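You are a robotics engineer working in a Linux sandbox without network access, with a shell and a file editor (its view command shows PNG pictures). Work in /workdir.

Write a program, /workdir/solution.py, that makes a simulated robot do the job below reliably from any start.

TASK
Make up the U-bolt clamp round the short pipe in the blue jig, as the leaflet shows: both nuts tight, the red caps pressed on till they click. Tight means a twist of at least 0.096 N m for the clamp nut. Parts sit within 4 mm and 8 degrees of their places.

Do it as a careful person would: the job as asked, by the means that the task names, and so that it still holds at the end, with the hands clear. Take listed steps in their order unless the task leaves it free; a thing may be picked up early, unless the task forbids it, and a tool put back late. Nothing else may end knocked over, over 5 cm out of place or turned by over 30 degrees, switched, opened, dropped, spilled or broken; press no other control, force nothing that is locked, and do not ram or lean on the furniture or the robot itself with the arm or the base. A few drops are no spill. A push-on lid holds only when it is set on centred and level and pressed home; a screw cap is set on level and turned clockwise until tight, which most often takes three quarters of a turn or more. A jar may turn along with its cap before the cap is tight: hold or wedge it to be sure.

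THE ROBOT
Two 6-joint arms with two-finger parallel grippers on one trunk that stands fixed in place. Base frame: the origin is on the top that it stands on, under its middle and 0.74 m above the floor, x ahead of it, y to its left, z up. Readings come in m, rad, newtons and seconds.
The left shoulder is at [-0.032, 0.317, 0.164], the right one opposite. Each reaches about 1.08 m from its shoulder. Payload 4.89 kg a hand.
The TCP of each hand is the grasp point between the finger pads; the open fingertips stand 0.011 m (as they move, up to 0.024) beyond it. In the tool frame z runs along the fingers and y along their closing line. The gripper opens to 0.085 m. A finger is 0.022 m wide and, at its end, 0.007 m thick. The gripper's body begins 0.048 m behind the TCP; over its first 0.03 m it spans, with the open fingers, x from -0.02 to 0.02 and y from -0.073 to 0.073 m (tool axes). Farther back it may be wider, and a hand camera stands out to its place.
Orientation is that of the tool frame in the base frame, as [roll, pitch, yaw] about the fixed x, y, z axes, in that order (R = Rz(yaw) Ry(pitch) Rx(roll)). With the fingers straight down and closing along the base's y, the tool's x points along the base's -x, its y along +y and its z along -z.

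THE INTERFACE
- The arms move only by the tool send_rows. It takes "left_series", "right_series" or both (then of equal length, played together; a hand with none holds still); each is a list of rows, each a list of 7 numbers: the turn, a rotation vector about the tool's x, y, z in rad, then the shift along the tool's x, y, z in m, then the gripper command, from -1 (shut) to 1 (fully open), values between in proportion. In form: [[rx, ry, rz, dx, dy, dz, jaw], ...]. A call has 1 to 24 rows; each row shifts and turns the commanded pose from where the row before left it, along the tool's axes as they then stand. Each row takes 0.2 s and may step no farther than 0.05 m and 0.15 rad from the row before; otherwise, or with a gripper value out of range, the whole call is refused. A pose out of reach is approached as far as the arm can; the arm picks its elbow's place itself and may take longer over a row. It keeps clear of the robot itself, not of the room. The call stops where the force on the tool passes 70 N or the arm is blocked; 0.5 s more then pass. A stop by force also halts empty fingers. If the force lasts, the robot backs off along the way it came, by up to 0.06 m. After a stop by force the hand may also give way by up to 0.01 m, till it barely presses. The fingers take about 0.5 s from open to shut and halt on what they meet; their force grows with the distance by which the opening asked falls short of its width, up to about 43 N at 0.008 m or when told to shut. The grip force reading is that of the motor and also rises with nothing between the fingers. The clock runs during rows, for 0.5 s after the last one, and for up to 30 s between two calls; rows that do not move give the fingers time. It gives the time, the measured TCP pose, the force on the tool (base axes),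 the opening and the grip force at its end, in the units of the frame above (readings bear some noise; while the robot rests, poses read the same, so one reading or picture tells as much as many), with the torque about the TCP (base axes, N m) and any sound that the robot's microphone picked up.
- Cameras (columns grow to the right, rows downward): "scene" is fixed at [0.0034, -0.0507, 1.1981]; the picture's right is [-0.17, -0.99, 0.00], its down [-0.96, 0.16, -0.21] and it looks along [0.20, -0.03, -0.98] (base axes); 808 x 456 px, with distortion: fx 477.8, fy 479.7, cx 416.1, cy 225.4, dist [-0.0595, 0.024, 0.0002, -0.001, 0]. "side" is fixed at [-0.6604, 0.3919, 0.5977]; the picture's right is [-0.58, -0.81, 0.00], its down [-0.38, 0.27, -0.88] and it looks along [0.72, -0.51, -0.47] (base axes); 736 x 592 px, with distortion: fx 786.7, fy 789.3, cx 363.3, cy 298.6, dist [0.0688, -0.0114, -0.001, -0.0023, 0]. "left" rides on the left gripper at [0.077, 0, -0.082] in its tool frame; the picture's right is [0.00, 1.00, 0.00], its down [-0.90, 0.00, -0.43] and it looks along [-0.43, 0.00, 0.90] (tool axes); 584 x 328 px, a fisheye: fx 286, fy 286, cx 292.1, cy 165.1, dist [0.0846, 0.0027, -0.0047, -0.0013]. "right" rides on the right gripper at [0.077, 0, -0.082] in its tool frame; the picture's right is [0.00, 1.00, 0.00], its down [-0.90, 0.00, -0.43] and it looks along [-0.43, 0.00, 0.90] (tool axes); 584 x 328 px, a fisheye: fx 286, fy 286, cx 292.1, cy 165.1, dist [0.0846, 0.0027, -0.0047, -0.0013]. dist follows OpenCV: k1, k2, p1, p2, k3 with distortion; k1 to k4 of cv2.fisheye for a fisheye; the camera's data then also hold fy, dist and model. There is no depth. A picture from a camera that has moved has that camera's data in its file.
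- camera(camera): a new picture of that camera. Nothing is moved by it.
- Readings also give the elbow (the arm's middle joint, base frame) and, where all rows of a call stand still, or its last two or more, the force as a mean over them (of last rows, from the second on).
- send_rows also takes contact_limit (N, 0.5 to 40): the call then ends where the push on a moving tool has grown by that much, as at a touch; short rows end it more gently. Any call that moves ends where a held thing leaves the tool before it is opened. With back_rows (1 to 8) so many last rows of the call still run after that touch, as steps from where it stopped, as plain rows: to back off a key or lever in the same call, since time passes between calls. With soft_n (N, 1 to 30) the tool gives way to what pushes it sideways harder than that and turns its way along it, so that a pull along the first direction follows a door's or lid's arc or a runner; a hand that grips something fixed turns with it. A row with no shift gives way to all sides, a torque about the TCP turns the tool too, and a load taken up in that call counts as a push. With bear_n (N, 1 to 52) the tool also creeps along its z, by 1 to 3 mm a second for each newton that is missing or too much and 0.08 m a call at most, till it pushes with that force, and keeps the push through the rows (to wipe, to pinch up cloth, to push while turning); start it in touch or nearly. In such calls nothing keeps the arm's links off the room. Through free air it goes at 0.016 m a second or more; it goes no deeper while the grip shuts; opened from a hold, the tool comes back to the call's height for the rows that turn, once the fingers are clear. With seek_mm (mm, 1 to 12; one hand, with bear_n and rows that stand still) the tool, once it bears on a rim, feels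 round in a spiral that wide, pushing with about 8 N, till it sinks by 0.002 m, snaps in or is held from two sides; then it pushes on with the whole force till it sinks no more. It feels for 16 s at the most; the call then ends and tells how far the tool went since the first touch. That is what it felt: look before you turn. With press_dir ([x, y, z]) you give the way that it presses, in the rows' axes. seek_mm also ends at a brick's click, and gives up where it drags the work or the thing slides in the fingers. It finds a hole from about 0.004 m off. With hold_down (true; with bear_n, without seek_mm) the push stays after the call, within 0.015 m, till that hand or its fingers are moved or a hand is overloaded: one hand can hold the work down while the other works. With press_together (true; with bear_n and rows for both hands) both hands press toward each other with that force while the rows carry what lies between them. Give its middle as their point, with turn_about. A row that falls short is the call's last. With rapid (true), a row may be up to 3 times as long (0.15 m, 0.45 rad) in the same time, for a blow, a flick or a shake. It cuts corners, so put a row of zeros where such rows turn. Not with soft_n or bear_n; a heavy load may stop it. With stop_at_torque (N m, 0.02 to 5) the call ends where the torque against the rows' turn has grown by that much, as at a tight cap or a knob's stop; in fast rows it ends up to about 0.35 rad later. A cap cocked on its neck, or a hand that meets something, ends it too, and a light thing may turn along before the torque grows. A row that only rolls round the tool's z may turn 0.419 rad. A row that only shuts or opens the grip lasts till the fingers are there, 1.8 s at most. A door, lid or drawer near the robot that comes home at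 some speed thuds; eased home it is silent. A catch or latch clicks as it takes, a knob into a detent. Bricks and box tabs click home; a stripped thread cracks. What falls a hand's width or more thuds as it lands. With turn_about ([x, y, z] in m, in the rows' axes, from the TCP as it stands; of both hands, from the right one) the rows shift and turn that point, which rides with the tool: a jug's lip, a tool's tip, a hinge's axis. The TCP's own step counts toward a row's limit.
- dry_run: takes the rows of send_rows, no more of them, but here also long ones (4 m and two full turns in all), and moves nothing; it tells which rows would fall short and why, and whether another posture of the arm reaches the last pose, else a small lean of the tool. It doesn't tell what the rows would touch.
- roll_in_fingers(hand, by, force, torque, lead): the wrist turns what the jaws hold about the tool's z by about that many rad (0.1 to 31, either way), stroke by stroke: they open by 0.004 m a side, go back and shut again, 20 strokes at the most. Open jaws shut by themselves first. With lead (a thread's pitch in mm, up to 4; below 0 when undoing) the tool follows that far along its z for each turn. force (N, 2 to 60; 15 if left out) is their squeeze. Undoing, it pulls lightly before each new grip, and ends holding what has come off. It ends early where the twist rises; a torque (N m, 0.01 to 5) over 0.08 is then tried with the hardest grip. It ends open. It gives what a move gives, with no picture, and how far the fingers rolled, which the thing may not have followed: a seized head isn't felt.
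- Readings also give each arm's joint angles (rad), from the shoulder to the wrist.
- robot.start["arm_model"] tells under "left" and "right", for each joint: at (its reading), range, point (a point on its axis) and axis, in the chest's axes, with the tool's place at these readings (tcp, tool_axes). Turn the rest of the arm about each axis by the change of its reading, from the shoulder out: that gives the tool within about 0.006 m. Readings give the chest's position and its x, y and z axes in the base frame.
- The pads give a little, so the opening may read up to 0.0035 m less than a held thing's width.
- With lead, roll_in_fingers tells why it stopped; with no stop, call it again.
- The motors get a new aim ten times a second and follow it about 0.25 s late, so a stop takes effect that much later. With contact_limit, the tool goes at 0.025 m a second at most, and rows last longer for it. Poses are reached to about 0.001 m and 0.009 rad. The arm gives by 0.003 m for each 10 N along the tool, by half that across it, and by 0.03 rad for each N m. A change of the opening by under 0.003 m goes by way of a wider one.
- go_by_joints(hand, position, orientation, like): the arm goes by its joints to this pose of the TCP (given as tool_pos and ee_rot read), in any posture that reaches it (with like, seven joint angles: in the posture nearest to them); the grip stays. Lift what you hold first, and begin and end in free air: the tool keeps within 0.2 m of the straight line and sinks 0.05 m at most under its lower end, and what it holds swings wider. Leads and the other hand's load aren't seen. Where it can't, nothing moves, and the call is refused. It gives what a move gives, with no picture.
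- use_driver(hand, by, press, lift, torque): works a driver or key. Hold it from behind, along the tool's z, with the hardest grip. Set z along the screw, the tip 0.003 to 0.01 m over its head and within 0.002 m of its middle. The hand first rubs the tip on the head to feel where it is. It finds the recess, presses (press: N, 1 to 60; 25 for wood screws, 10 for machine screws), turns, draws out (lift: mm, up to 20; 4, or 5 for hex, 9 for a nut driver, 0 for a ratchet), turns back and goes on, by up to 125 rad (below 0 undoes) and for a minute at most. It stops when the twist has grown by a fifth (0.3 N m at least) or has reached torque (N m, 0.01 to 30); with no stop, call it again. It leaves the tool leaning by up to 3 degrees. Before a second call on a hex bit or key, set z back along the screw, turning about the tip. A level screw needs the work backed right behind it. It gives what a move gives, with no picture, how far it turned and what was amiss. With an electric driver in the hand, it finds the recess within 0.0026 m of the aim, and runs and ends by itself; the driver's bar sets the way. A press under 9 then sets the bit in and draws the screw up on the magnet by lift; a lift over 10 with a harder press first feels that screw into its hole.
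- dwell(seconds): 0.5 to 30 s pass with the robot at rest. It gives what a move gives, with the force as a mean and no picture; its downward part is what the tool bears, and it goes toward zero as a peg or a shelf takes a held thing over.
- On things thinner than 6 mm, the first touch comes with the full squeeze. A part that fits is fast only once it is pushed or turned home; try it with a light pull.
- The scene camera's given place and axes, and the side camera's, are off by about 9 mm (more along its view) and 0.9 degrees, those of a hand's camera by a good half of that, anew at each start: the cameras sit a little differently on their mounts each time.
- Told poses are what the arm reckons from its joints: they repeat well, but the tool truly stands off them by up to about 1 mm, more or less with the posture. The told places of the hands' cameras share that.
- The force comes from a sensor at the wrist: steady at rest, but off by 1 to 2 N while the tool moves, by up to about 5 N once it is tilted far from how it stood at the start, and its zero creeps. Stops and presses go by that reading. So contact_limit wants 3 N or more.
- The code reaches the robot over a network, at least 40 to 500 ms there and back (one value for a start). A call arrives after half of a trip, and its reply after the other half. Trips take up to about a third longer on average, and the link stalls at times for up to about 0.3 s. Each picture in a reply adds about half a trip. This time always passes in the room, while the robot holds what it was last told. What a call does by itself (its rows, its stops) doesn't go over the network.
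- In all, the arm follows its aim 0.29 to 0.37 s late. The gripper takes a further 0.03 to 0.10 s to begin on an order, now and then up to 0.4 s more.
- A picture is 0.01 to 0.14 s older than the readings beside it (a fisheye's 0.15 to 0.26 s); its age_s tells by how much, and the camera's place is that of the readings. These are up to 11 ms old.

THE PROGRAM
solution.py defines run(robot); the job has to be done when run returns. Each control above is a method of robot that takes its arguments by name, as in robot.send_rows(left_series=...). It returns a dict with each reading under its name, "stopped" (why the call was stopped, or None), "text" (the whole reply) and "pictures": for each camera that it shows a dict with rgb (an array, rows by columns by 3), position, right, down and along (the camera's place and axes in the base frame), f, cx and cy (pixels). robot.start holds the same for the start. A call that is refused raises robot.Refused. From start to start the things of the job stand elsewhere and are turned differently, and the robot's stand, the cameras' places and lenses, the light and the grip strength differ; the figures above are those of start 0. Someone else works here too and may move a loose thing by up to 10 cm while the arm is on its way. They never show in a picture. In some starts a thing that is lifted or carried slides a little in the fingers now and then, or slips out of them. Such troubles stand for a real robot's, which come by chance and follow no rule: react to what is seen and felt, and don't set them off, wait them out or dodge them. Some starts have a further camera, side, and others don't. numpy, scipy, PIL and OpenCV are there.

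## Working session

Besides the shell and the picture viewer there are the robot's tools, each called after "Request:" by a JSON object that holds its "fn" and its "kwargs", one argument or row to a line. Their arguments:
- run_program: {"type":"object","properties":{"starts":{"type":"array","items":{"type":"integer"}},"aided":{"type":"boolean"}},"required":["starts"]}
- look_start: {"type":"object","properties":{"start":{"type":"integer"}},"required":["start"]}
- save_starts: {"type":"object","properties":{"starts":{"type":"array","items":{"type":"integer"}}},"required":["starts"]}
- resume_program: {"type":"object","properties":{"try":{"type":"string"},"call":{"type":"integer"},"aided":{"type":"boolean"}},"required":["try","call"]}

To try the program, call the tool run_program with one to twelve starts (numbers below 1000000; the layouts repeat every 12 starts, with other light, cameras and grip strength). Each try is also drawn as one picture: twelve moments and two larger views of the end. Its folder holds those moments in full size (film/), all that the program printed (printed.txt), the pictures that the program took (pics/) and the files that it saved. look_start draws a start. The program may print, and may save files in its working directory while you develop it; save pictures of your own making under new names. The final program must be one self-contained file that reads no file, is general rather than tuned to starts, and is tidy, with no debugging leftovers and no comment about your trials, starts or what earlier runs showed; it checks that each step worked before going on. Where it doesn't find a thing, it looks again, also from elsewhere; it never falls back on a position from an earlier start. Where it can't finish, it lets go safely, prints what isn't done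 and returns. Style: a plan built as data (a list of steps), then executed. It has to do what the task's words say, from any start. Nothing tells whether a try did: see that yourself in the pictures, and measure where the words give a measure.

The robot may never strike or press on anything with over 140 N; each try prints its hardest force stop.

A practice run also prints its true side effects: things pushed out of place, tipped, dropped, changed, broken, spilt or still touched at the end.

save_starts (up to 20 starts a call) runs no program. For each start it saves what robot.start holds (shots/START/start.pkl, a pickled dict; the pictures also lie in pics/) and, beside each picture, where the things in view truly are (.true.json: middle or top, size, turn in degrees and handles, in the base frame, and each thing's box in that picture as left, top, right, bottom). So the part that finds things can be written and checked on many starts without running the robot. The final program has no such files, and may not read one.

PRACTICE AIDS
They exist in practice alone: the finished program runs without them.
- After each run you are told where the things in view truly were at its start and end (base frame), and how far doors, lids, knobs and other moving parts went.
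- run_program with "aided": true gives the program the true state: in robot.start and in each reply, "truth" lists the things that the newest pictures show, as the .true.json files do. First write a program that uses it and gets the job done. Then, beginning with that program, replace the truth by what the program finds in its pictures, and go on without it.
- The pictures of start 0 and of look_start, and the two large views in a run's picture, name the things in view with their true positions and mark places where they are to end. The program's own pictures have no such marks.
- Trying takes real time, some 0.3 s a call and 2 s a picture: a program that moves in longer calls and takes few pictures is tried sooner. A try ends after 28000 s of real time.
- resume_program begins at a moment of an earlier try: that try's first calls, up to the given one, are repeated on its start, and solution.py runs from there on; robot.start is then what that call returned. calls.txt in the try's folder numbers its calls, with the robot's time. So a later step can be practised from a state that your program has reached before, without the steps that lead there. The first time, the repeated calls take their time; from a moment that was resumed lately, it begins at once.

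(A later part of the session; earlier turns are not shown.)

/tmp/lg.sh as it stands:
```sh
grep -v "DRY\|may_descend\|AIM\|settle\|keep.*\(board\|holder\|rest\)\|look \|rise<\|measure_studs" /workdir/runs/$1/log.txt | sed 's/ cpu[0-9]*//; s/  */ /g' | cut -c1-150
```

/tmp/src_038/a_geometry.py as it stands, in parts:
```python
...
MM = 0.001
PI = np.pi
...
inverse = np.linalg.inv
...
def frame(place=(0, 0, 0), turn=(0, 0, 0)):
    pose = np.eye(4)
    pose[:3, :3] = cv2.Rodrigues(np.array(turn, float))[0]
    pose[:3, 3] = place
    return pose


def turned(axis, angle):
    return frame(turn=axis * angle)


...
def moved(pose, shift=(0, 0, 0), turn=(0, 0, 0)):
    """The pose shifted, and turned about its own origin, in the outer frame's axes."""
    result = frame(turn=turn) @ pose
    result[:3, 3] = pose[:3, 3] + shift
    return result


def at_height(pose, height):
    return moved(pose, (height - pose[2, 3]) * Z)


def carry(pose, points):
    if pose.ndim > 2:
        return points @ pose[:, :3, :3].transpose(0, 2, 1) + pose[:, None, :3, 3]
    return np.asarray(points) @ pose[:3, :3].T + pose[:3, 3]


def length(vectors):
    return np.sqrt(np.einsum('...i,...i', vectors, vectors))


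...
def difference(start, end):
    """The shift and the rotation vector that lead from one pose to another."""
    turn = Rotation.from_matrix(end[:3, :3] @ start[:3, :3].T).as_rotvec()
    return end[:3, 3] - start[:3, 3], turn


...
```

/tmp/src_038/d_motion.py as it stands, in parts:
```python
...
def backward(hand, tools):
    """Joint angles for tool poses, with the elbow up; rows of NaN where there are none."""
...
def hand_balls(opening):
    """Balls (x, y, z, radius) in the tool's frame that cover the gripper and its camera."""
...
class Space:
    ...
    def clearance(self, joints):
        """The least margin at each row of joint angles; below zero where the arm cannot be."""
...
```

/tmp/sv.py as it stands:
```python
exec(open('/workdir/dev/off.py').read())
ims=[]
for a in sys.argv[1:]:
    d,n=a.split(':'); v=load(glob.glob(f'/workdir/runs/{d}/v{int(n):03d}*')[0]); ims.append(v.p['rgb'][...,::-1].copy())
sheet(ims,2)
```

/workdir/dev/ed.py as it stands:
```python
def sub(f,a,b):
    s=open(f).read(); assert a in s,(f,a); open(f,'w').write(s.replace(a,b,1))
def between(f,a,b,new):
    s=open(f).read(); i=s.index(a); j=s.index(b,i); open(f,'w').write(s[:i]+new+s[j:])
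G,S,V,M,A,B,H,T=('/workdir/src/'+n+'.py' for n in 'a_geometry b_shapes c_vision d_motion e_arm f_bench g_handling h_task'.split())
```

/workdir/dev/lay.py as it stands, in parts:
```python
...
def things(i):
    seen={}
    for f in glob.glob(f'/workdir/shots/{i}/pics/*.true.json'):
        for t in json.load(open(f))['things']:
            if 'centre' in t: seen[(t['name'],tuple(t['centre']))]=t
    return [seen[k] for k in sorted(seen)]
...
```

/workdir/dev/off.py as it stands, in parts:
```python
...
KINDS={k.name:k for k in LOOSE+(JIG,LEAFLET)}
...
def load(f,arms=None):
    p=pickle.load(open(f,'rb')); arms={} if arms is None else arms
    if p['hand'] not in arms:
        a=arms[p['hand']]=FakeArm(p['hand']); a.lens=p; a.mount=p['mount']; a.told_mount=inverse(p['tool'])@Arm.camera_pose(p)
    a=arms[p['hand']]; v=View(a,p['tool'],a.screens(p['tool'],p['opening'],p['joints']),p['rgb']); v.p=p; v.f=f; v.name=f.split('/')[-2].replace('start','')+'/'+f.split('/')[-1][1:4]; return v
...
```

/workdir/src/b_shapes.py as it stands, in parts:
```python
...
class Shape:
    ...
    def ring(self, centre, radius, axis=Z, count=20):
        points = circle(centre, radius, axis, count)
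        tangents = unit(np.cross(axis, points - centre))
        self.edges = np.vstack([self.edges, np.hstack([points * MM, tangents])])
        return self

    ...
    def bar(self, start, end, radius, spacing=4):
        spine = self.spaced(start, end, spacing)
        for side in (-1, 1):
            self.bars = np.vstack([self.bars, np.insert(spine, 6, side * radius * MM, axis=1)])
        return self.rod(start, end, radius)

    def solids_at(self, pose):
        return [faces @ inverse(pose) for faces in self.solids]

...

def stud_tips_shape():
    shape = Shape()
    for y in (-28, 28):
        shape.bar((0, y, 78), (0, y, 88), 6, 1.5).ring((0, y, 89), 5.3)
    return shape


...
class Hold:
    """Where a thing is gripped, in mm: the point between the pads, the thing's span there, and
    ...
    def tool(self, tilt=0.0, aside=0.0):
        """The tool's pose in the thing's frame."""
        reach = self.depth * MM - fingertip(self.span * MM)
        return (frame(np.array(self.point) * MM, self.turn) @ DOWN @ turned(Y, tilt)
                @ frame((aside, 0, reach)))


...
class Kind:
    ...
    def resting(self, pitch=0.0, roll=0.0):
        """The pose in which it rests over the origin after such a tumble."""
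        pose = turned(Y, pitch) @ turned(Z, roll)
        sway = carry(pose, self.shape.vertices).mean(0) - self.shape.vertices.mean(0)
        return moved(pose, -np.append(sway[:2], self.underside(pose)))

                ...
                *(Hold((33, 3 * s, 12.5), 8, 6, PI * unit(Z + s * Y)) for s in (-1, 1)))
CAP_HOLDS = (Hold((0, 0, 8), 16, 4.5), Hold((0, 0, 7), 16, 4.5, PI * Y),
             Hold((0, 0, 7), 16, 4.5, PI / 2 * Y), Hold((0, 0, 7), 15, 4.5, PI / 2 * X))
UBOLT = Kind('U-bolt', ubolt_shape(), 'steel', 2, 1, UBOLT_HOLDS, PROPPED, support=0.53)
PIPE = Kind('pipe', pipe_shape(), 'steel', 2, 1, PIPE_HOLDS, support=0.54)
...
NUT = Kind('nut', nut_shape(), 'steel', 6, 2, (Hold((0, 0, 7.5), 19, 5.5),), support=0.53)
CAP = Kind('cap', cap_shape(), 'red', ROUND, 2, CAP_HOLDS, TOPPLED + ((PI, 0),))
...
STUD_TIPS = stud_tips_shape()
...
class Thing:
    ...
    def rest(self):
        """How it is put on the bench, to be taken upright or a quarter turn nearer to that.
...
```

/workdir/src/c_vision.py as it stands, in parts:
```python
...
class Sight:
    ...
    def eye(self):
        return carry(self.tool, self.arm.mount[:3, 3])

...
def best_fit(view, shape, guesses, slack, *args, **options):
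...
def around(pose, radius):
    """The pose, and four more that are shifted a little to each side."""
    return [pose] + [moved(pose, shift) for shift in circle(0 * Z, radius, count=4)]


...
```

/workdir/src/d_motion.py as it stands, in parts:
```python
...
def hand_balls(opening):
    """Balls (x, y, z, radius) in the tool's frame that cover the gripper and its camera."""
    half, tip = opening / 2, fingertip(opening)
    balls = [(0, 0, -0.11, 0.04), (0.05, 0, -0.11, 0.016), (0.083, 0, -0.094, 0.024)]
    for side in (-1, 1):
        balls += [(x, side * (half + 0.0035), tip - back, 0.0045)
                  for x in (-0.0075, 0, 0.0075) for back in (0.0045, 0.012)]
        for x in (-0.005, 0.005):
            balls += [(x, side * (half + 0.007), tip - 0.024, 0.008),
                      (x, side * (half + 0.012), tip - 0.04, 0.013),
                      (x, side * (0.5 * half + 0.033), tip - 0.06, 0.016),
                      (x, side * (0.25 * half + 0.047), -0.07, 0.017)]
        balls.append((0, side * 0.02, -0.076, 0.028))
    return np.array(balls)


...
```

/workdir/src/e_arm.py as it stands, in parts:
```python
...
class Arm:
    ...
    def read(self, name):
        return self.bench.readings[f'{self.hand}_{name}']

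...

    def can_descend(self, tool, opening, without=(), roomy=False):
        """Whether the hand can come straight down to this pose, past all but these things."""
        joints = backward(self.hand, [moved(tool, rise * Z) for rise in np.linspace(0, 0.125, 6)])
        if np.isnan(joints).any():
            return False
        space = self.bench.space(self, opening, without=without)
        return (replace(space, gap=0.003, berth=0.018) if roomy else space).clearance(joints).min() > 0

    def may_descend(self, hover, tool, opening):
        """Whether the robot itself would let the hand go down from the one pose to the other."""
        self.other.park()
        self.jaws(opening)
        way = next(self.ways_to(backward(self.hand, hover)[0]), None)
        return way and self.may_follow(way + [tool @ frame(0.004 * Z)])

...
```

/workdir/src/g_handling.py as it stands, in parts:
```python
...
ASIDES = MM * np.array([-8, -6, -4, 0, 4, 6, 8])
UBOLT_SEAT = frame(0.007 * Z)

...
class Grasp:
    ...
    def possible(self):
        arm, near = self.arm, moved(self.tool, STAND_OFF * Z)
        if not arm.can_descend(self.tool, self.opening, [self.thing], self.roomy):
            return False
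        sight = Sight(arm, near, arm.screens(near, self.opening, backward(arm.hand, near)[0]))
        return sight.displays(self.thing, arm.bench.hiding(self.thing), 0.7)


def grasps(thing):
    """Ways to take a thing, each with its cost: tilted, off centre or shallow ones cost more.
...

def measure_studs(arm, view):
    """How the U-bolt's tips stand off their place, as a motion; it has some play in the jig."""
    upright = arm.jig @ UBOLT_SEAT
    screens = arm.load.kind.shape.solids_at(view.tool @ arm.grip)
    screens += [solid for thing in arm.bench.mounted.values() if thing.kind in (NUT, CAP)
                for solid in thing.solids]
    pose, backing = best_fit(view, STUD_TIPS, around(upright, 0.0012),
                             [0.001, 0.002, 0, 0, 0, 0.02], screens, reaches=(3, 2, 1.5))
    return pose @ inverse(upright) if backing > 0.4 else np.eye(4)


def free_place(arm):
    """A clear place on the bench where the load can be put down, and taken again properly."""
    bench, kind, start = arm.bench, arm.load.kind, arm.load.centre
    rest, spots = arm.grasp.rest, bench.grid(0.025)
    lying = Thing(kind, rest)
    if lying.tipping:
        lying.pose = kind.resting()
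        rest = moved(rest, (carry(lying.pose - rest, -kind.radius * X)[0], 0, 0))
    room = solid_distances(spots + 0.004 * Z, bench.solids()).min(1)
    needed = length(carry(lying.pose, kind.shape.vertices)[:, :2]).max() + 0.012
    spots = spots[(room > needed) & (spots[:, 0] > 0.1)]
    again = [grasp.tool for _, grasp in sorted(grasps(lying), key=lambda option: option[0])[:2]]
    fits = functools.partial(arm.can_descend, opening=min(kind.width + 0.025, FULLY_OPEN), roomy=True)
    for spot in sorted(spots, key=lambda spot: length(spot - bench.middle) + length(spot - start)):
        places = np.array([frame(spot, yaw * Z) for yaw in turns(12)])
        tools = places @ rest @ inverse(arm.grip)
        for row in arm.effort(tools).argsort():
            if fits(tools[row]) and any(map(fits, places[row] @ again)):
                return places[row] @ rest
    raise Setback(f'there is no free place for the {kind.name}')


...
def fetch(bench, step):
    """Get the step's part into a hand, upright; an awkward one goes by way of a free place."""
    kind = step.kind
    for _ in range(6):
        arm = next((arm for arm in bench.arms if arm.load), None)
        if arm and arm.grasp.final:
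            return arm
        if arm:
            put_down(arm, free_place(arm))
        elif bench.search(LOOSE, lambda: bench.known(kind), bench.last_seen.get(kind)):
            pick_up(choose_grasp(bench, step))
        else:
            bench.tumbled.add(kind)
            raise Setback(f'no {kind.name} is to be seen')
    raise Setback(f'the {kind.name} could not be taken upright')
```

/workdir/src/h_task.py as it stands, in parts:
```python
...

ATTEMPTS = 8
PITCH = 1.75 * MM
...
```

```bash
cd /workdir && sh /tmp/lg.sh 044_start54 | grep -v "follow<\|glide<\|feel<p" | head -90
```

```text
STEP put on the right cap #2
 scan v5 cap [ 138. -319.3] 0.85 err 0.7
 scan v5 cap [ 86.8 -159.5] 0.82 err 0.5
 scan v5 cap [ 87.1 -159.8] 0.79 err 0.2
 scan v5 cap [ 87.4 -160.2] 0.74 err 0.4
 scan v5 cap [ 138.3 -319.4] 0.63 err 0.7
GRASP cap left 0 relay roomy [ 141. -317. 27.] [-0.14 -0.14 -0.98]
 keep v14 cap [ 137.7 -318.9] 0.76 err 1.1
 keep v16 cap [ 137.8 -319.6] 0.73 err 0.4
#21 jaws<close_on<pick_up l 1200.9 [ 140.6 -317. 27.2] F [0.7, 0.0, -1.4] op 0.016 37.3 
 FIT measure_grip v26 cap 0.60 d [-0.5 0.2 0. ] [0. 0. 0.] true-fit [ 0.7 0.4 -0.3] tilt 1
 GRIP cap est [-0.5 0.2 0.1] true-est [ 0.7 0.4 -0.3] tilt 1 yaw -3 toolx [ 0.8 -0.5]
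#29 feel<lower<lower l 1217.7 [ 166. -194.8 27.1] F [1.7, 0.1, -0.5] op 0.016 37.8 TOUCH 
 LOWER cap left 0.0
#30 jaws<release<put_down l 1218.8 [ 166. -194.8 27.1] F [1.4, 0.4, -0.6] op 0.0275 0.0 
GRASP cap left 0 plain roomy [ 162. -192. 27.] [-0. -0. -1.]
 keep v35 cap [ 163.1 -192.7] 0.86 err 0.4
 keep v37 cap [ 162.6 -192.8] 0.84 err 0.4
#44 jaws<close_on<pick_up l 1238.7 [ 162.2 -193.1 27.7] F [1.0, 0.8, -1.7] op 0.016 34.6 
 FIT measure_grip v48 cap 0.55 d [-0.5 0.2 0. ] [0. 0. 0.] true-fit [ 1.1 -0. -1. ] tilt 0
 GRIP cap est [-0.5 0.2 0.2] true-est [ 1.1 -0. -1. ] tilt 0 yaw -3 toolx [1. 0.]
#54 feel<lower<lower l 1252.6 [ 190.4 -110.5 120.6] F [1.3, 0.7, -0.9] op 0.016 35.1 TOUCH 
 LOWER cap left 4.9
 FIT measure_grip v57 cap 0.57 d [ 0. -0. -0.] [0. 0. 0.] true-fit [ 0.7 0.2 -0.5] tilt 0
 GRIP cap est [-0.5 0.2 0.2] true-est [ 0.7 0.2 -0.5] tilt 0 yaw -3 toolx [ 1. -0.]
#63 feel<lower<lower l 1263.8 [ 190.8 -107.7 120.7] F [1.6, -0.1, 0.1] op 0.016 34.3 TOUCH 
 LOWER cap left 5.0
 FIT measure_grip v66 cap 0.55 d [ 0. -0. 0.] [0. 0. 0.] true-fit [ 1.3 -0.2 -0.2] tilt 0
 GRIP cap est [-0.5 0.2 0.2] true-est [ 1.3 -0.2 -0.2] tilt 0 yaw -3 toolx [ 1. -0.]
#72 feel<lower<lower l 1275.0 [ 191.3 -107.2 120.7] F [1.4, 0.4, -0.8] op 0.016 34.3 TOUCH 
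 LOWER cap left 5.0
 FIT measure_grip v75 cap 0.59 d [-0. 0. -0.] [0. 0. 0.] true-fit [ 1.1 -0. -0. ] tilt 0
 GRIP cap est [-0.5 0.3 0.2] true-est [ 1.1 -0. -0. ] tilt 0 yaw -3 toolx [ 1. -0.]
#80 feel<lower<lower l 1285.1 [ 192. -107.6 120.7] F [0.6, 0.2, -0.6] op 0.016 34.8 TOUCH 
 LOWER cap left 5.0
 FIT measure_grip v83 cap 0.56 d [-0. -0. -0.] [0. 0. 0.] true-fit [1.3 0.3 0.1] tilt 0
 GRIP cap est [-0.5 0.2 0.2] true-est [1.3 0.3 0.1] tilt 0 yaw -4 toolx [ 1. -0.]
#87 feel<lower<lower l 1294.1 [ 190.4 -109.1 120.3] F [0.9, 1.0, -0.2] op 0.016 34.5 TOUCH 
 LOWER cap left 4.6
 FIT measure_grip v90 cap 0.58 d [ 0. 0. -0.] [0. 0. 0.] true-fit [ 0.9 0.2 -0.2] tilt 0
 GRIP cap est [-0.5 0.2 0.2] true-est [ 0.9 0.2 -0.2] tilt 0 yaw -4 toolx [ 1. -0.]
#93 feel<lower<lower l 1302.2 [ 190.2 -108. 120.5] F [0.9, 0.1, 0.1] op 0.016 34.3 TOUCH 
 LOWER cap left 4.8
 FIT measure_grip v96 cap 0.59 d [ 0. -0. 0.] [0. 0. 0.] true-fit [ 1. 0.2 -1. ] tilt 0
 GRIP cap est [-0.5 0.2 0.2] true-est [ 1. 0.2 -1. ] tilt 0 yaw -4 toolx [ 1. -0.]
#102 feel<lower<lower l 1313.3 [ 191.7 -107.8 120.7] F [1.9, 1.0, -0.3] op 0.016 34.7 TOUCH 
 LOWER cap left 5.0
 FIT measure_grip v105 cap 0.58 d [-0. 0. -0.] [0. 0. 0.] true-fit [ 0.3 0.4 -0.9] tilt 0
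 GRIP cap est [-0.5 0.2 0.2] true-est [ 0.3 0.4 -0.9] tilt 0 yaw -4 toolx [1. 0.]
#111 feel<lower<lower l 1324.5 [ 187.7 -107.2 120.4] F [1.9, 0.5, -0.5] op 0.016 34.0 TOUCH 
 LOWER cap left 4.7
SETBACK the cap does not go down onto its seat
 FIT measure_grip v115 cap 0.55 d [ 0. -0. 0.] [0. 0. 0.] true-fit [ 0.8 -0.4 -0.5] tilt 0
 GRIP cap est [-0.5 0.2 0.2] true-est [ 0.8 -0.4 -0.5] tilt 0 yaw -4 toolx [1. 0.]
SETBACK the cap slipped out of the fingers
#117 jaws<release<back_off l 1334.9 [ 162.9 -192. 68. ] F [1.7, 0.6, -1.5] op 0.0058 0.0 
 scan v120 cap [ 87.6 -159.3] 0.82 err 0.9
GRASP cap left 0 plain roomy [ 88. -159. 27.] [ 0. -0. -1.]
 keep v124 cap [ 86.9 -159.4] 0.75 err 0.6
 keep v126 cap [ 87.1 -159.6] 0.72 err 0.4
#130 jaws<close_on<pick_up l 1355.8 [ 87.8 -159.8 27.2] F [0.9, 0.5, -1.9] op 0.016 36.1 
 FIT measure_grip v134 cap 0.56 d [-1.1 0.2 -0. ] [0. 0. 0.] true-fit [ 0.4 0.5 -0.9] tilt 0
 GRIP cap est [-1.1 0.2 -0.3] true-est [ 0.4 0.5 -0.9] tilt 0 yaw -29 toolx [ 1. -0.]
#138 feel<lower<lower l 1368.3 [ 190.9 -110.8 112.8] F [1.1, -0.4, 2.2] op 0.016 35.7 
 LOWER cap left -2.4
#139 jaws<release<insert l 1369.5 [ 190.7 -110. 111.2] F [1.6, 0.5, -1.5] op 0.0282 0.1 
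 FIT inspect v142 cap 0.55 d [ 1. -2.1 -0.7] [0. 0. 0.] true-fit [ 0.1 0.5 -1.5] tilt 5
 TRUE u-bolt[0, -1, 51]t5 pipe[-1, 0, 42]t3 saddle[0, -3, 63]t5 washer[0, 25, 75]t5 washer[0, -31, 70]t5 nut[0, 24, 82]t5 nut[0, -32, 78]t5 cap[1, -33
STEP press the left cap till it clicks #142
#146 press<press_cap<carry_out l 1381.1 [189.4 -51.6 121.7] F [-1.0, 3.2, 9.4] op 0.0 27.8 
#154 press<press_cap<carry_out l 1393.5 [189.5 -51.7 121.6] F [-1.2, 5.2, 16.3] op 0.0 28.0 
#159 press<press_cap<carry_out l 1402.6 [189.7 -51.7 121.5] F [-2.3, 7.7, 23.4] op 0.0 28.1 
SETBACK the cap does not click
#161 jaws<release<back_off l 1405.1 [189.7 -51.7 141.2] F [1.6, 0.8, -2.3] op 0.008 0.0 
#167 press<press_cap<carry_out l 1415.1 [189.6 -51.4 121.5] F [0.2, 2.9, 8.7] op 0.0 27.8 
#175 press<press_cap<carry_out l 1427.4 [190.1 -51.3 121.5] F [-1.4, 4.3, 14.8] op 0.0 28.2 
#182 press<press_cap<carry_out l 1438.8 [190.2 -51.6 121.5] F [-2.5, 8.2, 26.8] op 0.0 28.1 
SETBACK the cap does not click
#184 jaws<release<back_off l 1441.4 [189.9 -51.5 141. ] F [0.2, 1.3, -2.5] op 0.008 0.0 
#190 press<press_cap<carry_out l 1451.2 [189.8 -51.2 121.4] F [-0.5, 3.4, 8.3] op 0.0 28.1 
#198 press<press_cap<carry_out l 1463.6 [189.9 -51. 121.3] F [-0.5, 5.7, 16.6] op 0.0 30.4 
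#206 press<press_cap<carry_out l 1476.0 [190.1 -51. 121.4] F [-2.0, 7.3, 23.8] op 0.0 27.5 
SETBACK the cap does not click
#208 jaws<release<back_off l 1478.9 [190.1 -51.1 141.6] F [1.8, 0.6, -2.5] op 0.008 0.0 
#216 press<press_cap<carry_out l 1491.1 [190.5 -51.3 121.5] F [-0.6, 2.3, 9.4] op 0.0 28.3 
#222 press<press_cap<carry_out l 1501.2 [190.3 -52.3 121.4] F [-1.2, 4.8, 16.6] op 0.0 27.9 
#227 press<press_cap<carry_out l 1510.4 [189.8 -51.6 121.3] F [-1.9, 7.4, 23.8] op 0.0 27.9 
SETBACK the cap does not click
#229 jaws<release<back_off l 1512.9 [190.1 -51.3 141.2] F [0.8, 1.3, -3.2] op 0.008 0.0 
#234 press<press_cap<carry_out l 1522.5 [189.6 -52.1 121.5] F [-0.9, 2.8, 9.4] op 0.0 28.0 
```

```bash
cd /workdir && for k in cap nut washer saddle pipe U-bolt; do echo $k $(cat runs/03[08]_start*/log.txt | grep -B1 "LOWER $k" | grep -A1 "lower<lower" | awk '/^#/{z=$0} /LOWER/{print $4}' | sort -n | awk '{printf "%d\n", ($1<0?$1-0.5:$1+0.5)}' | uniq -c | awk '{printf "%s:%s ",$2,$1}'); done; sed -n '/^#112/,/^#118/p' runs/044_start54/log.txt | cut -c1-230; tail -5 runs/043_start56/log.txt | cut -c1-200; sed -n '605,612p' runs/038_start54/calls.txt; head -3 runs/044_start54/calls.txt
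cat > /tmp/t.py <<'E'
exec(open('/workdir/dev/off.py').read())
for f,z in ((glob.glob('/workdir/runs/043_start56/v345*')[0],.0397),(glob.glob('/workdir/runs/043_start56/v360*')[0],.0428),(sorted(glob.glob('/workdir/runs/043_start56/v*'))[-1],None)):
    p=pickle.load(open(f,'rb')); T=at_height(p['tool'],z or .04); print(T[:3,3],T[:3,0],T[:3,2])
    for n,P in p['mounted']:
        if n in('pipe','saddle','cap'):
            V=carry(inverse(T)@P,KINDS[n].shape.vertices); B=hand_balls(.033); d=length(V[:,None]-B[:,:3])-B[:,3]; i=d.min(1).argmin(); print('  ',n,(V[i]*1000).round(),(d.min()*1000).round(1))
E
python /tmp/t.py
```

```text
cap -3:1 -2:1 -1:3 0:31 1:6 4:1 6:11 7:38 8:2
nut -2:1 -1:2 0:21 1:17 8:3 9:2
washer 1:1 2:22 3:9 4:2 6:1 21:2 22:3 23:1
saddle -1:2 0:11 1:7
pipe -3:1 0:15 1:4 4:1
U-bolt 0:16 2:1
#112 glide<rise<insert l 1325.8 cpu7 [ 187.8 -106.9  149.4] F [1.2, 1.0, -1.9] op 0.016 34.2  
SETBACK the cap does not go down onto its seat
#113 glide<rise<back_off l 1327.0 cpu7 [ 187.9 -107.   149.4] F [1.3, 0.6, -1.5] op 0.016 34.0  
#114 follow<travel<put_down l 1328.7 cpu7 [ 162.7 -192.2  149. ] F [0.6, 1.4, -1.4] op 0.016 34.3  
#115 look put_down<fetch<mount
    FIT measure_grip v115 cap 0.55 d [ 0. -0.  0.] [0. 0. 0.] true-fit [ 0.8 -0.4 -0.5] tilt 0
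    GRIP cap est [-0.5  0.2  0.2] true-est [ 0.8 -0.4 -0.5] tilt 0 yaw -4 toolx [1. 0.]
#116 feel<put_down<fetch l 1333.9 cpu7 [ 162.9 -192.    67.8] F [1.6, 0.8, -1.3] op 0.0058 0.0 stopped in row 23 (left hand): the held thing left the tool; the commanded pose is now the measured one 
SETBACK the cap slipped out of the fingers
#117 jaws<release<back_off l 1334.9 cpu7 [ 162.9 -192.    68. ] F [1.7, 0.6, -1.5] op 0.0058 0.0  
#118 glide<rise<back_off l 1336.6 cpu7 [ 162.8 -191.7  150.4] F [1.3, 0.1, -1.8] op 0.0058 0.0  
#416 glide<settle<settle l 1810.1 cpu27 [ 262.8 -116.8   66.5] F [-0.5, 0.0, 0.1] op 0.0328 0.0  
#417 glide<settle<settle l 1811.4 cpu27 [ 261.9 -117.3   67.4] F [-0.6, 0.1, -0.3] op 0.0328 0.0  
#418 glide<settle<settle l 1812.7 cpu27 [ 262.2 -117.6   66.6] F [0.0, 0.3, -0.5] op 0.0328 0.1  
#419 feel<pick_up<pick_up l 1815.3 cpu27 [ 262.3 -118.1   40. ] F [-0.6, 0.0, 0.7] op 0.0328 0.0 TOUCH 
SETBACK the fingers met something over the cap
605 1164.0 s send_rows
606 1164.1 s dry_run
607 1166.5 s send_rows
608 1167.4 s send_rows
609 1168.6 s send_rows
610 1171.9 s send_rows
611 1172.0 s camera
612 1172.6 s dry_run
1 0.1 s camera
2 0.2 s camera
3 1.6 s send_rows
[ 0.263 -0.119  0.04 ] [0.992 0.122 0.   ] [ 0.     0.001 -1.   ]
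   pipe [-25. -43. -23.] 8.4
   saddle [-54. -56. -24.] 36.7
   cap [-57. -71. -63.] 39.4
[ 0.267 -0.115  0.043] [-0.648 -0.737  0.191] [-0.131 -0.14  -0.981]
   pipe [  6.  42. -16.] 0.3
   saddle [ 25.  67. -16.] 22.5
   cap [ 12.  92. -58.] 25.9
[ 0.263 -0.116  0.04 ] [ 0.999  0.04  -0.002] [-0.002  0.003 -1.   ]
   pipe [-28. -28. -20.] 10.3
   saddle [-58. -49. -23.] 39.2
   cap [-61. -68. -62.] 42.2
```

```bash
cd /workdir && for f in runs/03[08]_start*/log.txt; do grep -q 038_start56 <<<$f && continue; awk -v f=$(basename $(dirname $f)) '/^STEP/{s=$0} s~/cap/ && /lower<lower|press<|feel<press/{match($0,/\[[^]]*\]/); a=substr($0,RSTART+1,RLENGTH-2); n=split(a,v," "); printf "%s%s%s ",(s~/press/?"P":"L"),v[n],($0~/snap|click/?"*":"")} /LOWER cap/{printf "(%s) ",$4} END{print f}' $f; done; grep "LOWER cap" runs/038_start56/log.txt | awk '{printf "%s ",$4}'; echo; grep "TRUE\|measure_studs" runs/044_start54/log.txt | cut -c1-130 | head; python /tmp/sv.py 044_start54:57 044_start54:5
```

```text
L114.6 (0.2) L28.1 (-0.1) L115.5 (0.0) P127.7 P126.* P152.6 P126.8 P125.6* P152.4 030_start22
L121.4 (6.0) L120.9 (5.5) L121.2 (5.8) L119.3 L113.4 (-2.0) L116.4 (0.4) P126. P123.8* P151.3 P127.9 P126.5* P153.4 030_start27
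L115.3 (-0.1) L115.6 (0.1) P127.2 P125.8* P152.3 P127. P126.3 P152.8 P126.7 P124.7* P148. 030_start29
L115.8 (0.2) L29.8 L29.8 (3.5) L115.4 (-0.2) P127.4 P126.* P153.2 P126.9 P124.9 P151.6 P125.8 P123.1* P146.4 030_start30
030_start31
L115.6 (0.3) L114.9 (0.0) P127.8 P127.6 P154. P126.3 P125.4 P152.1 P125.9 P122.1* P145.2 030_start33
L115.4 (0.3) L115.3 (0.1) P127.6 P126.3* P152.4 P126.8 P124.8* P151.1 038_start48
L115.8 (0.0) L27.5 (0.0) L115.6 (0.5) P127.3 P127.1 P153.7 P126.8 P124.9* P150.5 038_start49
L115.7 (-0.1) L116.3 (0.6) P126.4 P124.3* P151.1 P128.2 P126.7* P154.1 038_start50
L115.4 (0.0) L116.1 (0.8) P126.3 P125.7 P152.4 P126.2 P122.8* P146.2 P129.4 P128.8 P155.6 P129.2 P127.8* P152.6 038_start51
L115.8 (0.3) L115.1 (0.3) P127.1 P126.3 P153.3 P127. P125.4* P149.4 P127.1 P126.1 P152.7 P127.1 P124.9* P147.4 038_start52
L115.1 (-0.3) L115.9 (-0.0) P127.6 P126.2* P152.3 P127. P124.5* P151.4 038_start53
L115.5 (-0.2) 038_start54
L115.6 (-0.1) L26.8 (-0.1) L114.9 (-0.1) P127.1 P126.4 P153. P127.2 P125.4* P149.5 P126.9 P125.3* P151.8 038_start55
L116.8 (0.8) L115. (-0.5) P127.7 P126.2* P153. P126.7 P124.3* P149.5 038_start57
L115.1 (-0.4) L26.7 (-0.2) L116.4 (0.8) P126.7 P124.1* P150.7 P128.6 P128.1 P155.1 P128.5 P127.2* P151.8 038_start58
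L114.3 (-0.1) L116.2 (0.5) P126.6 P126.3 P152.6 P127.4 P126.2 P153.1 P127.4 P125.3* P148.8 038_start59
0.1 7.6 7.4 7.5 7.3 7.3 7.4 7.2 7.1 -2.9 7.0 7.1 7.3 7.0 7.2 7.2 7.0 7.1 -0.1 6.9 7.1 6.9 7.1 6.8 6.7 6.8 6.8 -0.5 6.2 6.2 6.1 6.1 6.1 5.8 6.1 6.1 -1.1 7.1 6.8 6.9 6.9 7.1 6.8 7.2 6.7 -0.1 6.9 6.8 6.7 6.8 6.8 6.7 6.6 6.5 -0.4 
    FIT measure_studs v48 U-bolt 0.50 d [ 1.1 -3.   0. ] [ 0.   0.  -1.1] true-fit [-0.8  2.5 -0.1] tilt 5
    FIT measure_studs v57 U-bolt 0.39 d [-0.8 -0.9  0. ] [0. 0. 4.] true-fit [ 1.2  0.3 -0.1] tilt 5
    FIT measure_studs v66 U-bolt 0.38 d [ 2.3 -0.7  0. ] [0.  0.  0.6] true-fit [-1.9  0.2 -0.1] tilt 5
    FIT measure_studs v75 U-bolt 0.41 d [ 2.4 -0.6  0. ] [0.  0.  0.7] true-fit [-2.1  0.1 -0.1] tilt 5
    FIT measure_studs v83 U-bolt 0.40 d [ 0.1 -2.4  0. ] [ 0.   0.  -0.2] true-fit [ 0.3  1.9 -0.1] tilt 5
    FIT measure_studs v90 U-bolt 0.37 d [ 2.7 -0.7  0. ] [0.  0.  0.7] true-fit [-2.3  0.2 -0.1] tilt 5
    FIT measure_studs v96 U-bolt 0.38 d [ 2.7 -0.7  0. ] [0.  0.  0.8] true-fit [-2.4  0.2 -0.1] tilt 5
    FIT measure_studs v105 U-bolt 0.39 d [ 2.4 -0.7  0. ] [0.  0.  0.6] true-fit [-2.   0.1 -0.1] tilt 5
    FIT measure_studs v134 U-bolt 0.42 d [ 0.6 -2.8  0. ] [ 0.   0.  -0.5] true-fit [-0.2  2.3 -0.1] tilt 5
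    TRUE u-bolt[0, -1, 51]t5 pipe[-1, 0, 42]t3 saddle[0, -3, 63]t5 washer[0, 25, 75]t5 washer[0, -31, 70]t5 nut[0, 24, 82]t5 nut[0
```

View /tmp/m.png

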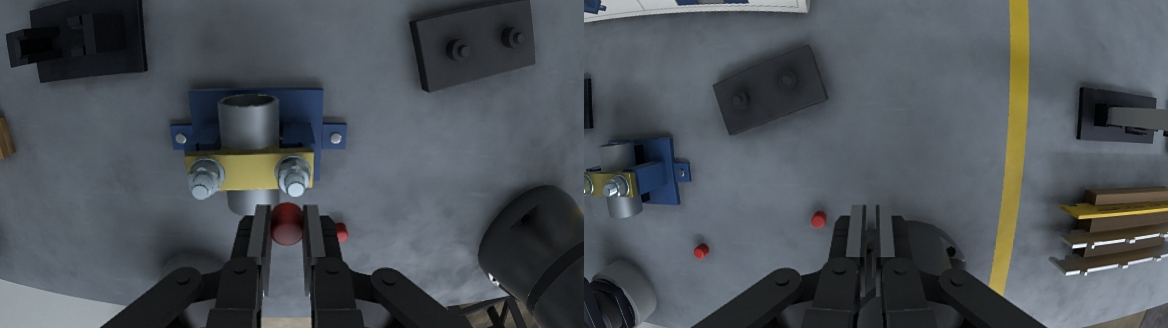

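```bash
cd /workdir && python - <<'E'
exec(open('dev/ed.py').read())
sub(S,'''def stud_tips_shape():
''','''def stud_tips_shape():
    """The ends of the U-bolt, drawn from the middle of its bend."""
''')
sub(S,"shape.bar((0, y, 78), (0, y, 88), 6, 1.5).ring((0, y, 89), 5.3)","shape.bar((0, y, 44), (0, y, 54), 6, 1.5).ring((0, y, 55), 5.3)")
sub(H,"UBOLT_SEAT = frame(0.007 * Z)","BEND = frame(0.041 * Z)")
between(H,"def measure_studs","def free_place",'''def measure_studs(arm, view):
    """How the U-bolt's tips stand off their place, as a motion.

    The loose U-bolt has some play in the jig, and the tight clamp can roll about the pipe.
    """
    upright = arm.jig @ BEND
    starts, slack = around(upright, 0.0012), [0.001, 0.002, 0, 0, 0, 0.02]
    if arm.load.kind is CAP:
        starts = [upright @ turned(X, roll) for roll in np.linspace(-0.1, 0.1, 9)]
        slack = [0.001, 0, 0, 0.04, 0, 0.02]
    screens = arm.load.kind.shape.solids_at(view.tool @ arm.grip)
    screens += [solid for thing in arm.bench.mounted.values() if thing.kind in (NUT, CAP)
                for solid in thing.solids]
    pose, backing = best_fit(view, STUD_TIPS, starts, slack, screens, reaches=(3, 2, 1.5))
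    return pose @ inverse(upright) if backing > 0.4 else np.eye(4)


''')
between(S,"CAP_HOLDS = ","UBOLT = Kind","""CAP_HOLDS = (Hold((0, 0, 8), 16, 4.5), Hold((0, 0, 6.4), 16, 4.5, PI * Y),
             Hold((0, 0, 7), 16, 4.5, PI / 2 * Y), Hold((0, 0, 7), 15, 4.5, PI / 2 * X))
""")
between(M,"        for x in (-0.005, 0.005):","        balls.append((0, side","""        for x in (-0.005, 0.005):
            balls += [(x, side * (half + 0.007), tip - 0.024, 0.008),
                      (x, side * (half + 0.012), tip - 0.04, 0.013),
                      (2.4 * x, side * (half + 0.017), tip - 0.046, 0.009),
                      (x, side * (0.5 * half + 0.033), tip - 0.06, 0.016),
                      (x, side * (0.25 * half + 0.047), -0.07, 0.017)]
""")
between(A,"    def can_descend","    def may_descend",'''    def can_descend(self, tool, opening, without=(), gap=0.5 * MM, berth=0.007):
        """Whether the hand can come straight down to this pose, past all but these things."""
        joints = backward(self.hand, [moved(tool, rise * Z) for rise in np.linspace(0, 0.125, 6)])
        if np.isnan(joints).any():
            return False
        space = replace(self.bench.space(self, opening, without=without), gap=gap, berth=berth)
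        return space.clearance(joints).min() > 0

''')
sub(H,"""        if not arm.can_descend(self.tool, self.opening, [self.thing], self.roomy):""","""        margins = (0.003, 0.018) if self.roomy else ()
        if not arm.can_descend(self.tool, self.opening, [self.thing], *margins):""")
sub(H,"    for _ in range(6):\n        arm = next(","    for _ in range(12):\n        arm = next(")
sub(T,"ATTEMPTS = 8","ATTEMPTS = 10")
E
grep -n "roomy=True" src/*.py; grep -n "beyond(-Z, 0.004)" src/*.py
cat > /tmp/t.py <<'E'
exec(open('/workdir/dev/off.py').read())
for nm,P in (('over',CAP.resting(PI)),('top',CAP.resting(PI/2)),('top-',CAP.resting(-PI/2))):
    t0=time.time(); G=sorted(grasps(Thing(CAP,P)),key=lambda o:o[0]); print(nm,len(G),time.time()-t0); seen=set()
    for c,g in G:
        k=(round(c),g.hold.point)
        if k not in seen and len(seen)<6: seen.add(k); print('  ',k,g.tool[:3,2],'rest z',g.rest[:3,2],(g.rest@g.local)[:3,2])
class B: pass
for f in sorted(glob.glob('/workdir/runs/044*/v*_insert.pkl'))[:5]+sorted(glob.glob('/workdir/runs/03[08]_start[2-5][0-57-9]/v*_insert.pkl')):
    p=pickle.load(open(f,'rb'))
    if p['load']!='cap': continue
    v=load(f); a=v.arm; a.jig=p['jig']; a.load=Thing(CAP,np.eye(4)); a.grip=p['grip']; a.bench=B(); a.bench.mounted={i:Thing(KINDS[n],P) for i,(n,P) in enumerate(p['mounted'])}
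    m=measure_studs(a,v); N=sorted([t['centre'] for t in p['truth'] if t['name']=='clamp nut'],key=lambda c:c[1])
    print(v.name,np.degrees(difference(np.eye(4),m)[1]).round(1),((carry(m@a.jig,[[0,-.028,.08],[0,.028,.08]])-N)*1000).round(1).ravel())
E
OMP_NUM_THREADS=1 python /tmp/t.py
```

```text
src/g_handling.py:213:    fits = functools.partial(arm.can_descend, opening=min(kind.width + 0.025, FULLY_OPEN), roomy=True)
src/f_bench.py:67:            things = self.solids(*without) + [beyond(-Z, 0.004)]
over 816 0.31500768661499023
   (150, (0, 0, 6.4)) [ 0. -0. -1.] rest z [ 0.  0. -1.] [ 0. -0. -1.]
   (152, (0, 0, 6.4)) [-0.195 -0.    -0.981] rest z [ 0.  0. -1.] [-0.195 -0.    -0.981]
   (153, (0, 0, 6.4)) [ 0. -0. -1.] rest z [ 0.  0. -1.] [ 0. -0. -1.]
   (155, (0, 0, 6.4)) [-0.195 -0.    -0.981] rest z [ 0.  0. -1.] [-0.195 -0.    -0.981]
   (156, (0, 0, 6.4)) [-0.195 -0.    -0.981] rest z [ 0.  0. -1.] [-0.195 -0.    -0.981]
   (157, (0, 0, 6.4)) [-0.29  -0.    -0.957] rest z [ 0.  0. -1.] [-0.29  -0.    -0.957]
top 372 0.3022325038909912
   (139, (0, 0, 8)) [-0.707 -0.    -0.707] rest z [1. 0. 0.] [-0.707 -0.    -0.707]
   (140, (0, 0, 8)) [-0.707 -0.    -0.707] rest z [1. 0. 0.] [-0.707 -0.    -0.707]
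   (142, (0, 0, 8)) [-0.707 -0.    -0.707] rest z [1. 0. 0.] [-0.707 -0.    -0.707]
   (150, (0, 0, 7)) [ 0.  0. -1.] rest z [1. 0. 0.] [ 0.  0. -1.]
   (152, (0, 0, 7)) [ 0.195  0.    -0.981] rest z [1. 0. 0.] [ 0.195  0.    -0.981]
   (153, (0, 0, 7)) [-0.    -0.227 -0.974] rest z [1. 0. 0.] [-0.    -0.227 -0.974]
top- 372 0.3068246841430664
   (139, (0, 0, 8)) [ 0.707 -0.    -0.707] rest z [-1.  0.  0.] [ 0.707 -0.    -0.707]
   (140, (0, 0, 8)) [ 0.707 -0.    -0.707] rest z [-1.  0.  0.] [ 0.707 -0.    -0.707]
   (142, (0, 0, 8)) [ 0.707 -0.    -0.707] rest z [-1.  0.  0.] [ 0.707 -0.    -0.707]
   (150, (0, 0, 7)) [ 0. -0. -1.] rest z [-1.  0.  0.] [ 0. -0. -1.]
   (152, (0, 0, 7)) [-0.195 -0.    -0.981] rest z [-1.  0.  0.] [-0.195 -0.    -0.981]
   (153, (0, 0, 7)) [ 0.    -0.227 -0.974] rest z [-1.  0.  0.] [ 0.    -0.227 -0.974]
044_54/048 [4.2 0.  0.2] [ 0.7  0.7 -0.2 -0.5  0.6 -0.1]
044_54/057 [4.3 0.  0.1] [ 0.6  0.7 -0.2 -0.5  0.5 -0. ]
044_54/066 [4.2 0.  0.1] [ 0.5  0.7 -0.2 -0.6  0.6 -0.1]
044_54/075 [4.1 0.  0.1] [ 0.6  0.8 -0.1 -0.6  0.7 -0.1]
044_54/083 [4.2 0.  0.1] [ 0.4  0.7 -0.1 -0.8  0.6 -0.1]
030_22/362 [ 0.   0.  -0.6] [ 0.4 -0.2 -0.   0.9 -0.2  0. ]
030_22/410 [-1.1 -0.   0. ] [ 0.3 -0.4  0.5  0.2 -0.5 -0.5]
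030_27/410 [-1.3  0.  -0. ] [ 0.   0.1  0.6  0.2  0.  -0.6]
030_27/419 [-1.2 -0.  -0.1] [-0.1  0.   0.6  0.2  0.  -0.6]
030_27/425 [-1.1 -0.  -0.3] [ 0.2 -0.1  0.5 -0.4 -0.1 -0.6]
030_27/434 [-1.1 -0.  -0.2] [ 0.5 -0.1  0.5 -0.1 -0.1 -0.6]
030_27/466 [-1.5 -0.   0.6] [ 0.6 -0.3  0.7 -0.  -0.4 -0.8]
030_29/402 [ 0.3  0.  -0.8] [ 0.8 -0.6 -0.2  1.5 -0.6  0.2]
030_29/433 [-1.1 -0.   1.8] [ 0.4 -0.1  0.6 -1.5 -0.2 -0.6]
030_30/461 [-0.3 -0.  -0.7] [-0.2 -0.1  0.2  0.3 -0.1 -0.2]
030_30/514 [-0.5 -0.   0.5] [ 0.5  0.   0.3 -1.   0.  -0.3]
030_33/365 [ 0.7 -0.  -1.3] [-0.7 -0.2 -0.3 -0.5 -0.2  0.3]
030_33/389 [-0.2 -0.   0. ] [-0.3  0.4  0.1 -0.4  0.4 -0.1]
038_48/433 [-0.3  0.  -1.3] [-0.9 -0.1  0.1  0.4 -0.1 -0.1]
038_48/457 [-0.6 -0.1 -4.4] [ 0.4 -0.8  0.3  4.8 -1.  -0.3]
038_49/401 [ 0.3  0.  -0.9] [ 0.2 -0.1 -0.2  0.8 -0.1  0.2]
038_49/448 [0.3 0.  0.5] [ 0.  -0.  -0.1 -0.7 -0.   0.1]
038_50/404 [-0.   0.  -0.4] [-0.3 -0.   0.   0.1 -0.  -0. ]
038_50/430 [-1.6 -0.   2. ] [-0.5  0.1 -0.2 -2.4  0.   0.2]
038_51/366 [ 0.2 -0.  -0.5] [-0.1 -0.3 -0.1  0.5 -0.3  0.1]
038_51/395 [-1.5  0.   0.2] [ 0.1 -0.3 -0.3 -1.1 -0.3 -0.8]
038_52/371 [-1.4  0.  -0.5] [ 0.3  0.   0.7  0.7  0.  -0.7]
038_52/395 [-0.7  0.   2.5] [ 0.6 -0.4  0.3 -2.9 -0.5 -0.3]
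038_53/432 [-0.7 -0.  -0.8] [-0.3  0.9  0.3  0.5  0.8 -0.3]
038_53/461 [-1.2  0.  -0.3] [-0.1 -0.2 -0.4 -0.7 -0.2 -0.6]
038_54/580 [-0.1  0.  -0.8] [-0.3  0.6  0.   0.5  0.6 -0. ]
038_55/381 [ 0.6 -0.  -0.8] [ 0.3 -0.2 -0.3  1.  -0.2  0.3]
038_55/441 [-0.7 -0.   1.6] [ 0.2 -0.5  0.4 -1.4 -0.5 -0.4]
038_57/371 [ 1.2 -0.  -1.1] [-0.2  0.2 -0.6  0.7  0.2  0.6]
038_57/396 [1.  0.  0.1] [ 0.2  0.4 -0.5 -0.   0.4  0.5]
038_58/403 [-0.1  0.  -0.3] [ 0.1  0.4  0.1  0.4  0.4 -0.1]
038_58/447 [-1.2  0.  -0.1] [-0.2  0.2 -0.4 -0.   0.2 -0.6]
038_59/372 [ 0.4 -0.  -1.1] [-0.7  0.  -0.2  0.4 -0.   0.2]
038_59/399 [-1.1 -0.  -0.1] [-0.5  0.  -0.5 -0.4  0.  -0.5]
```

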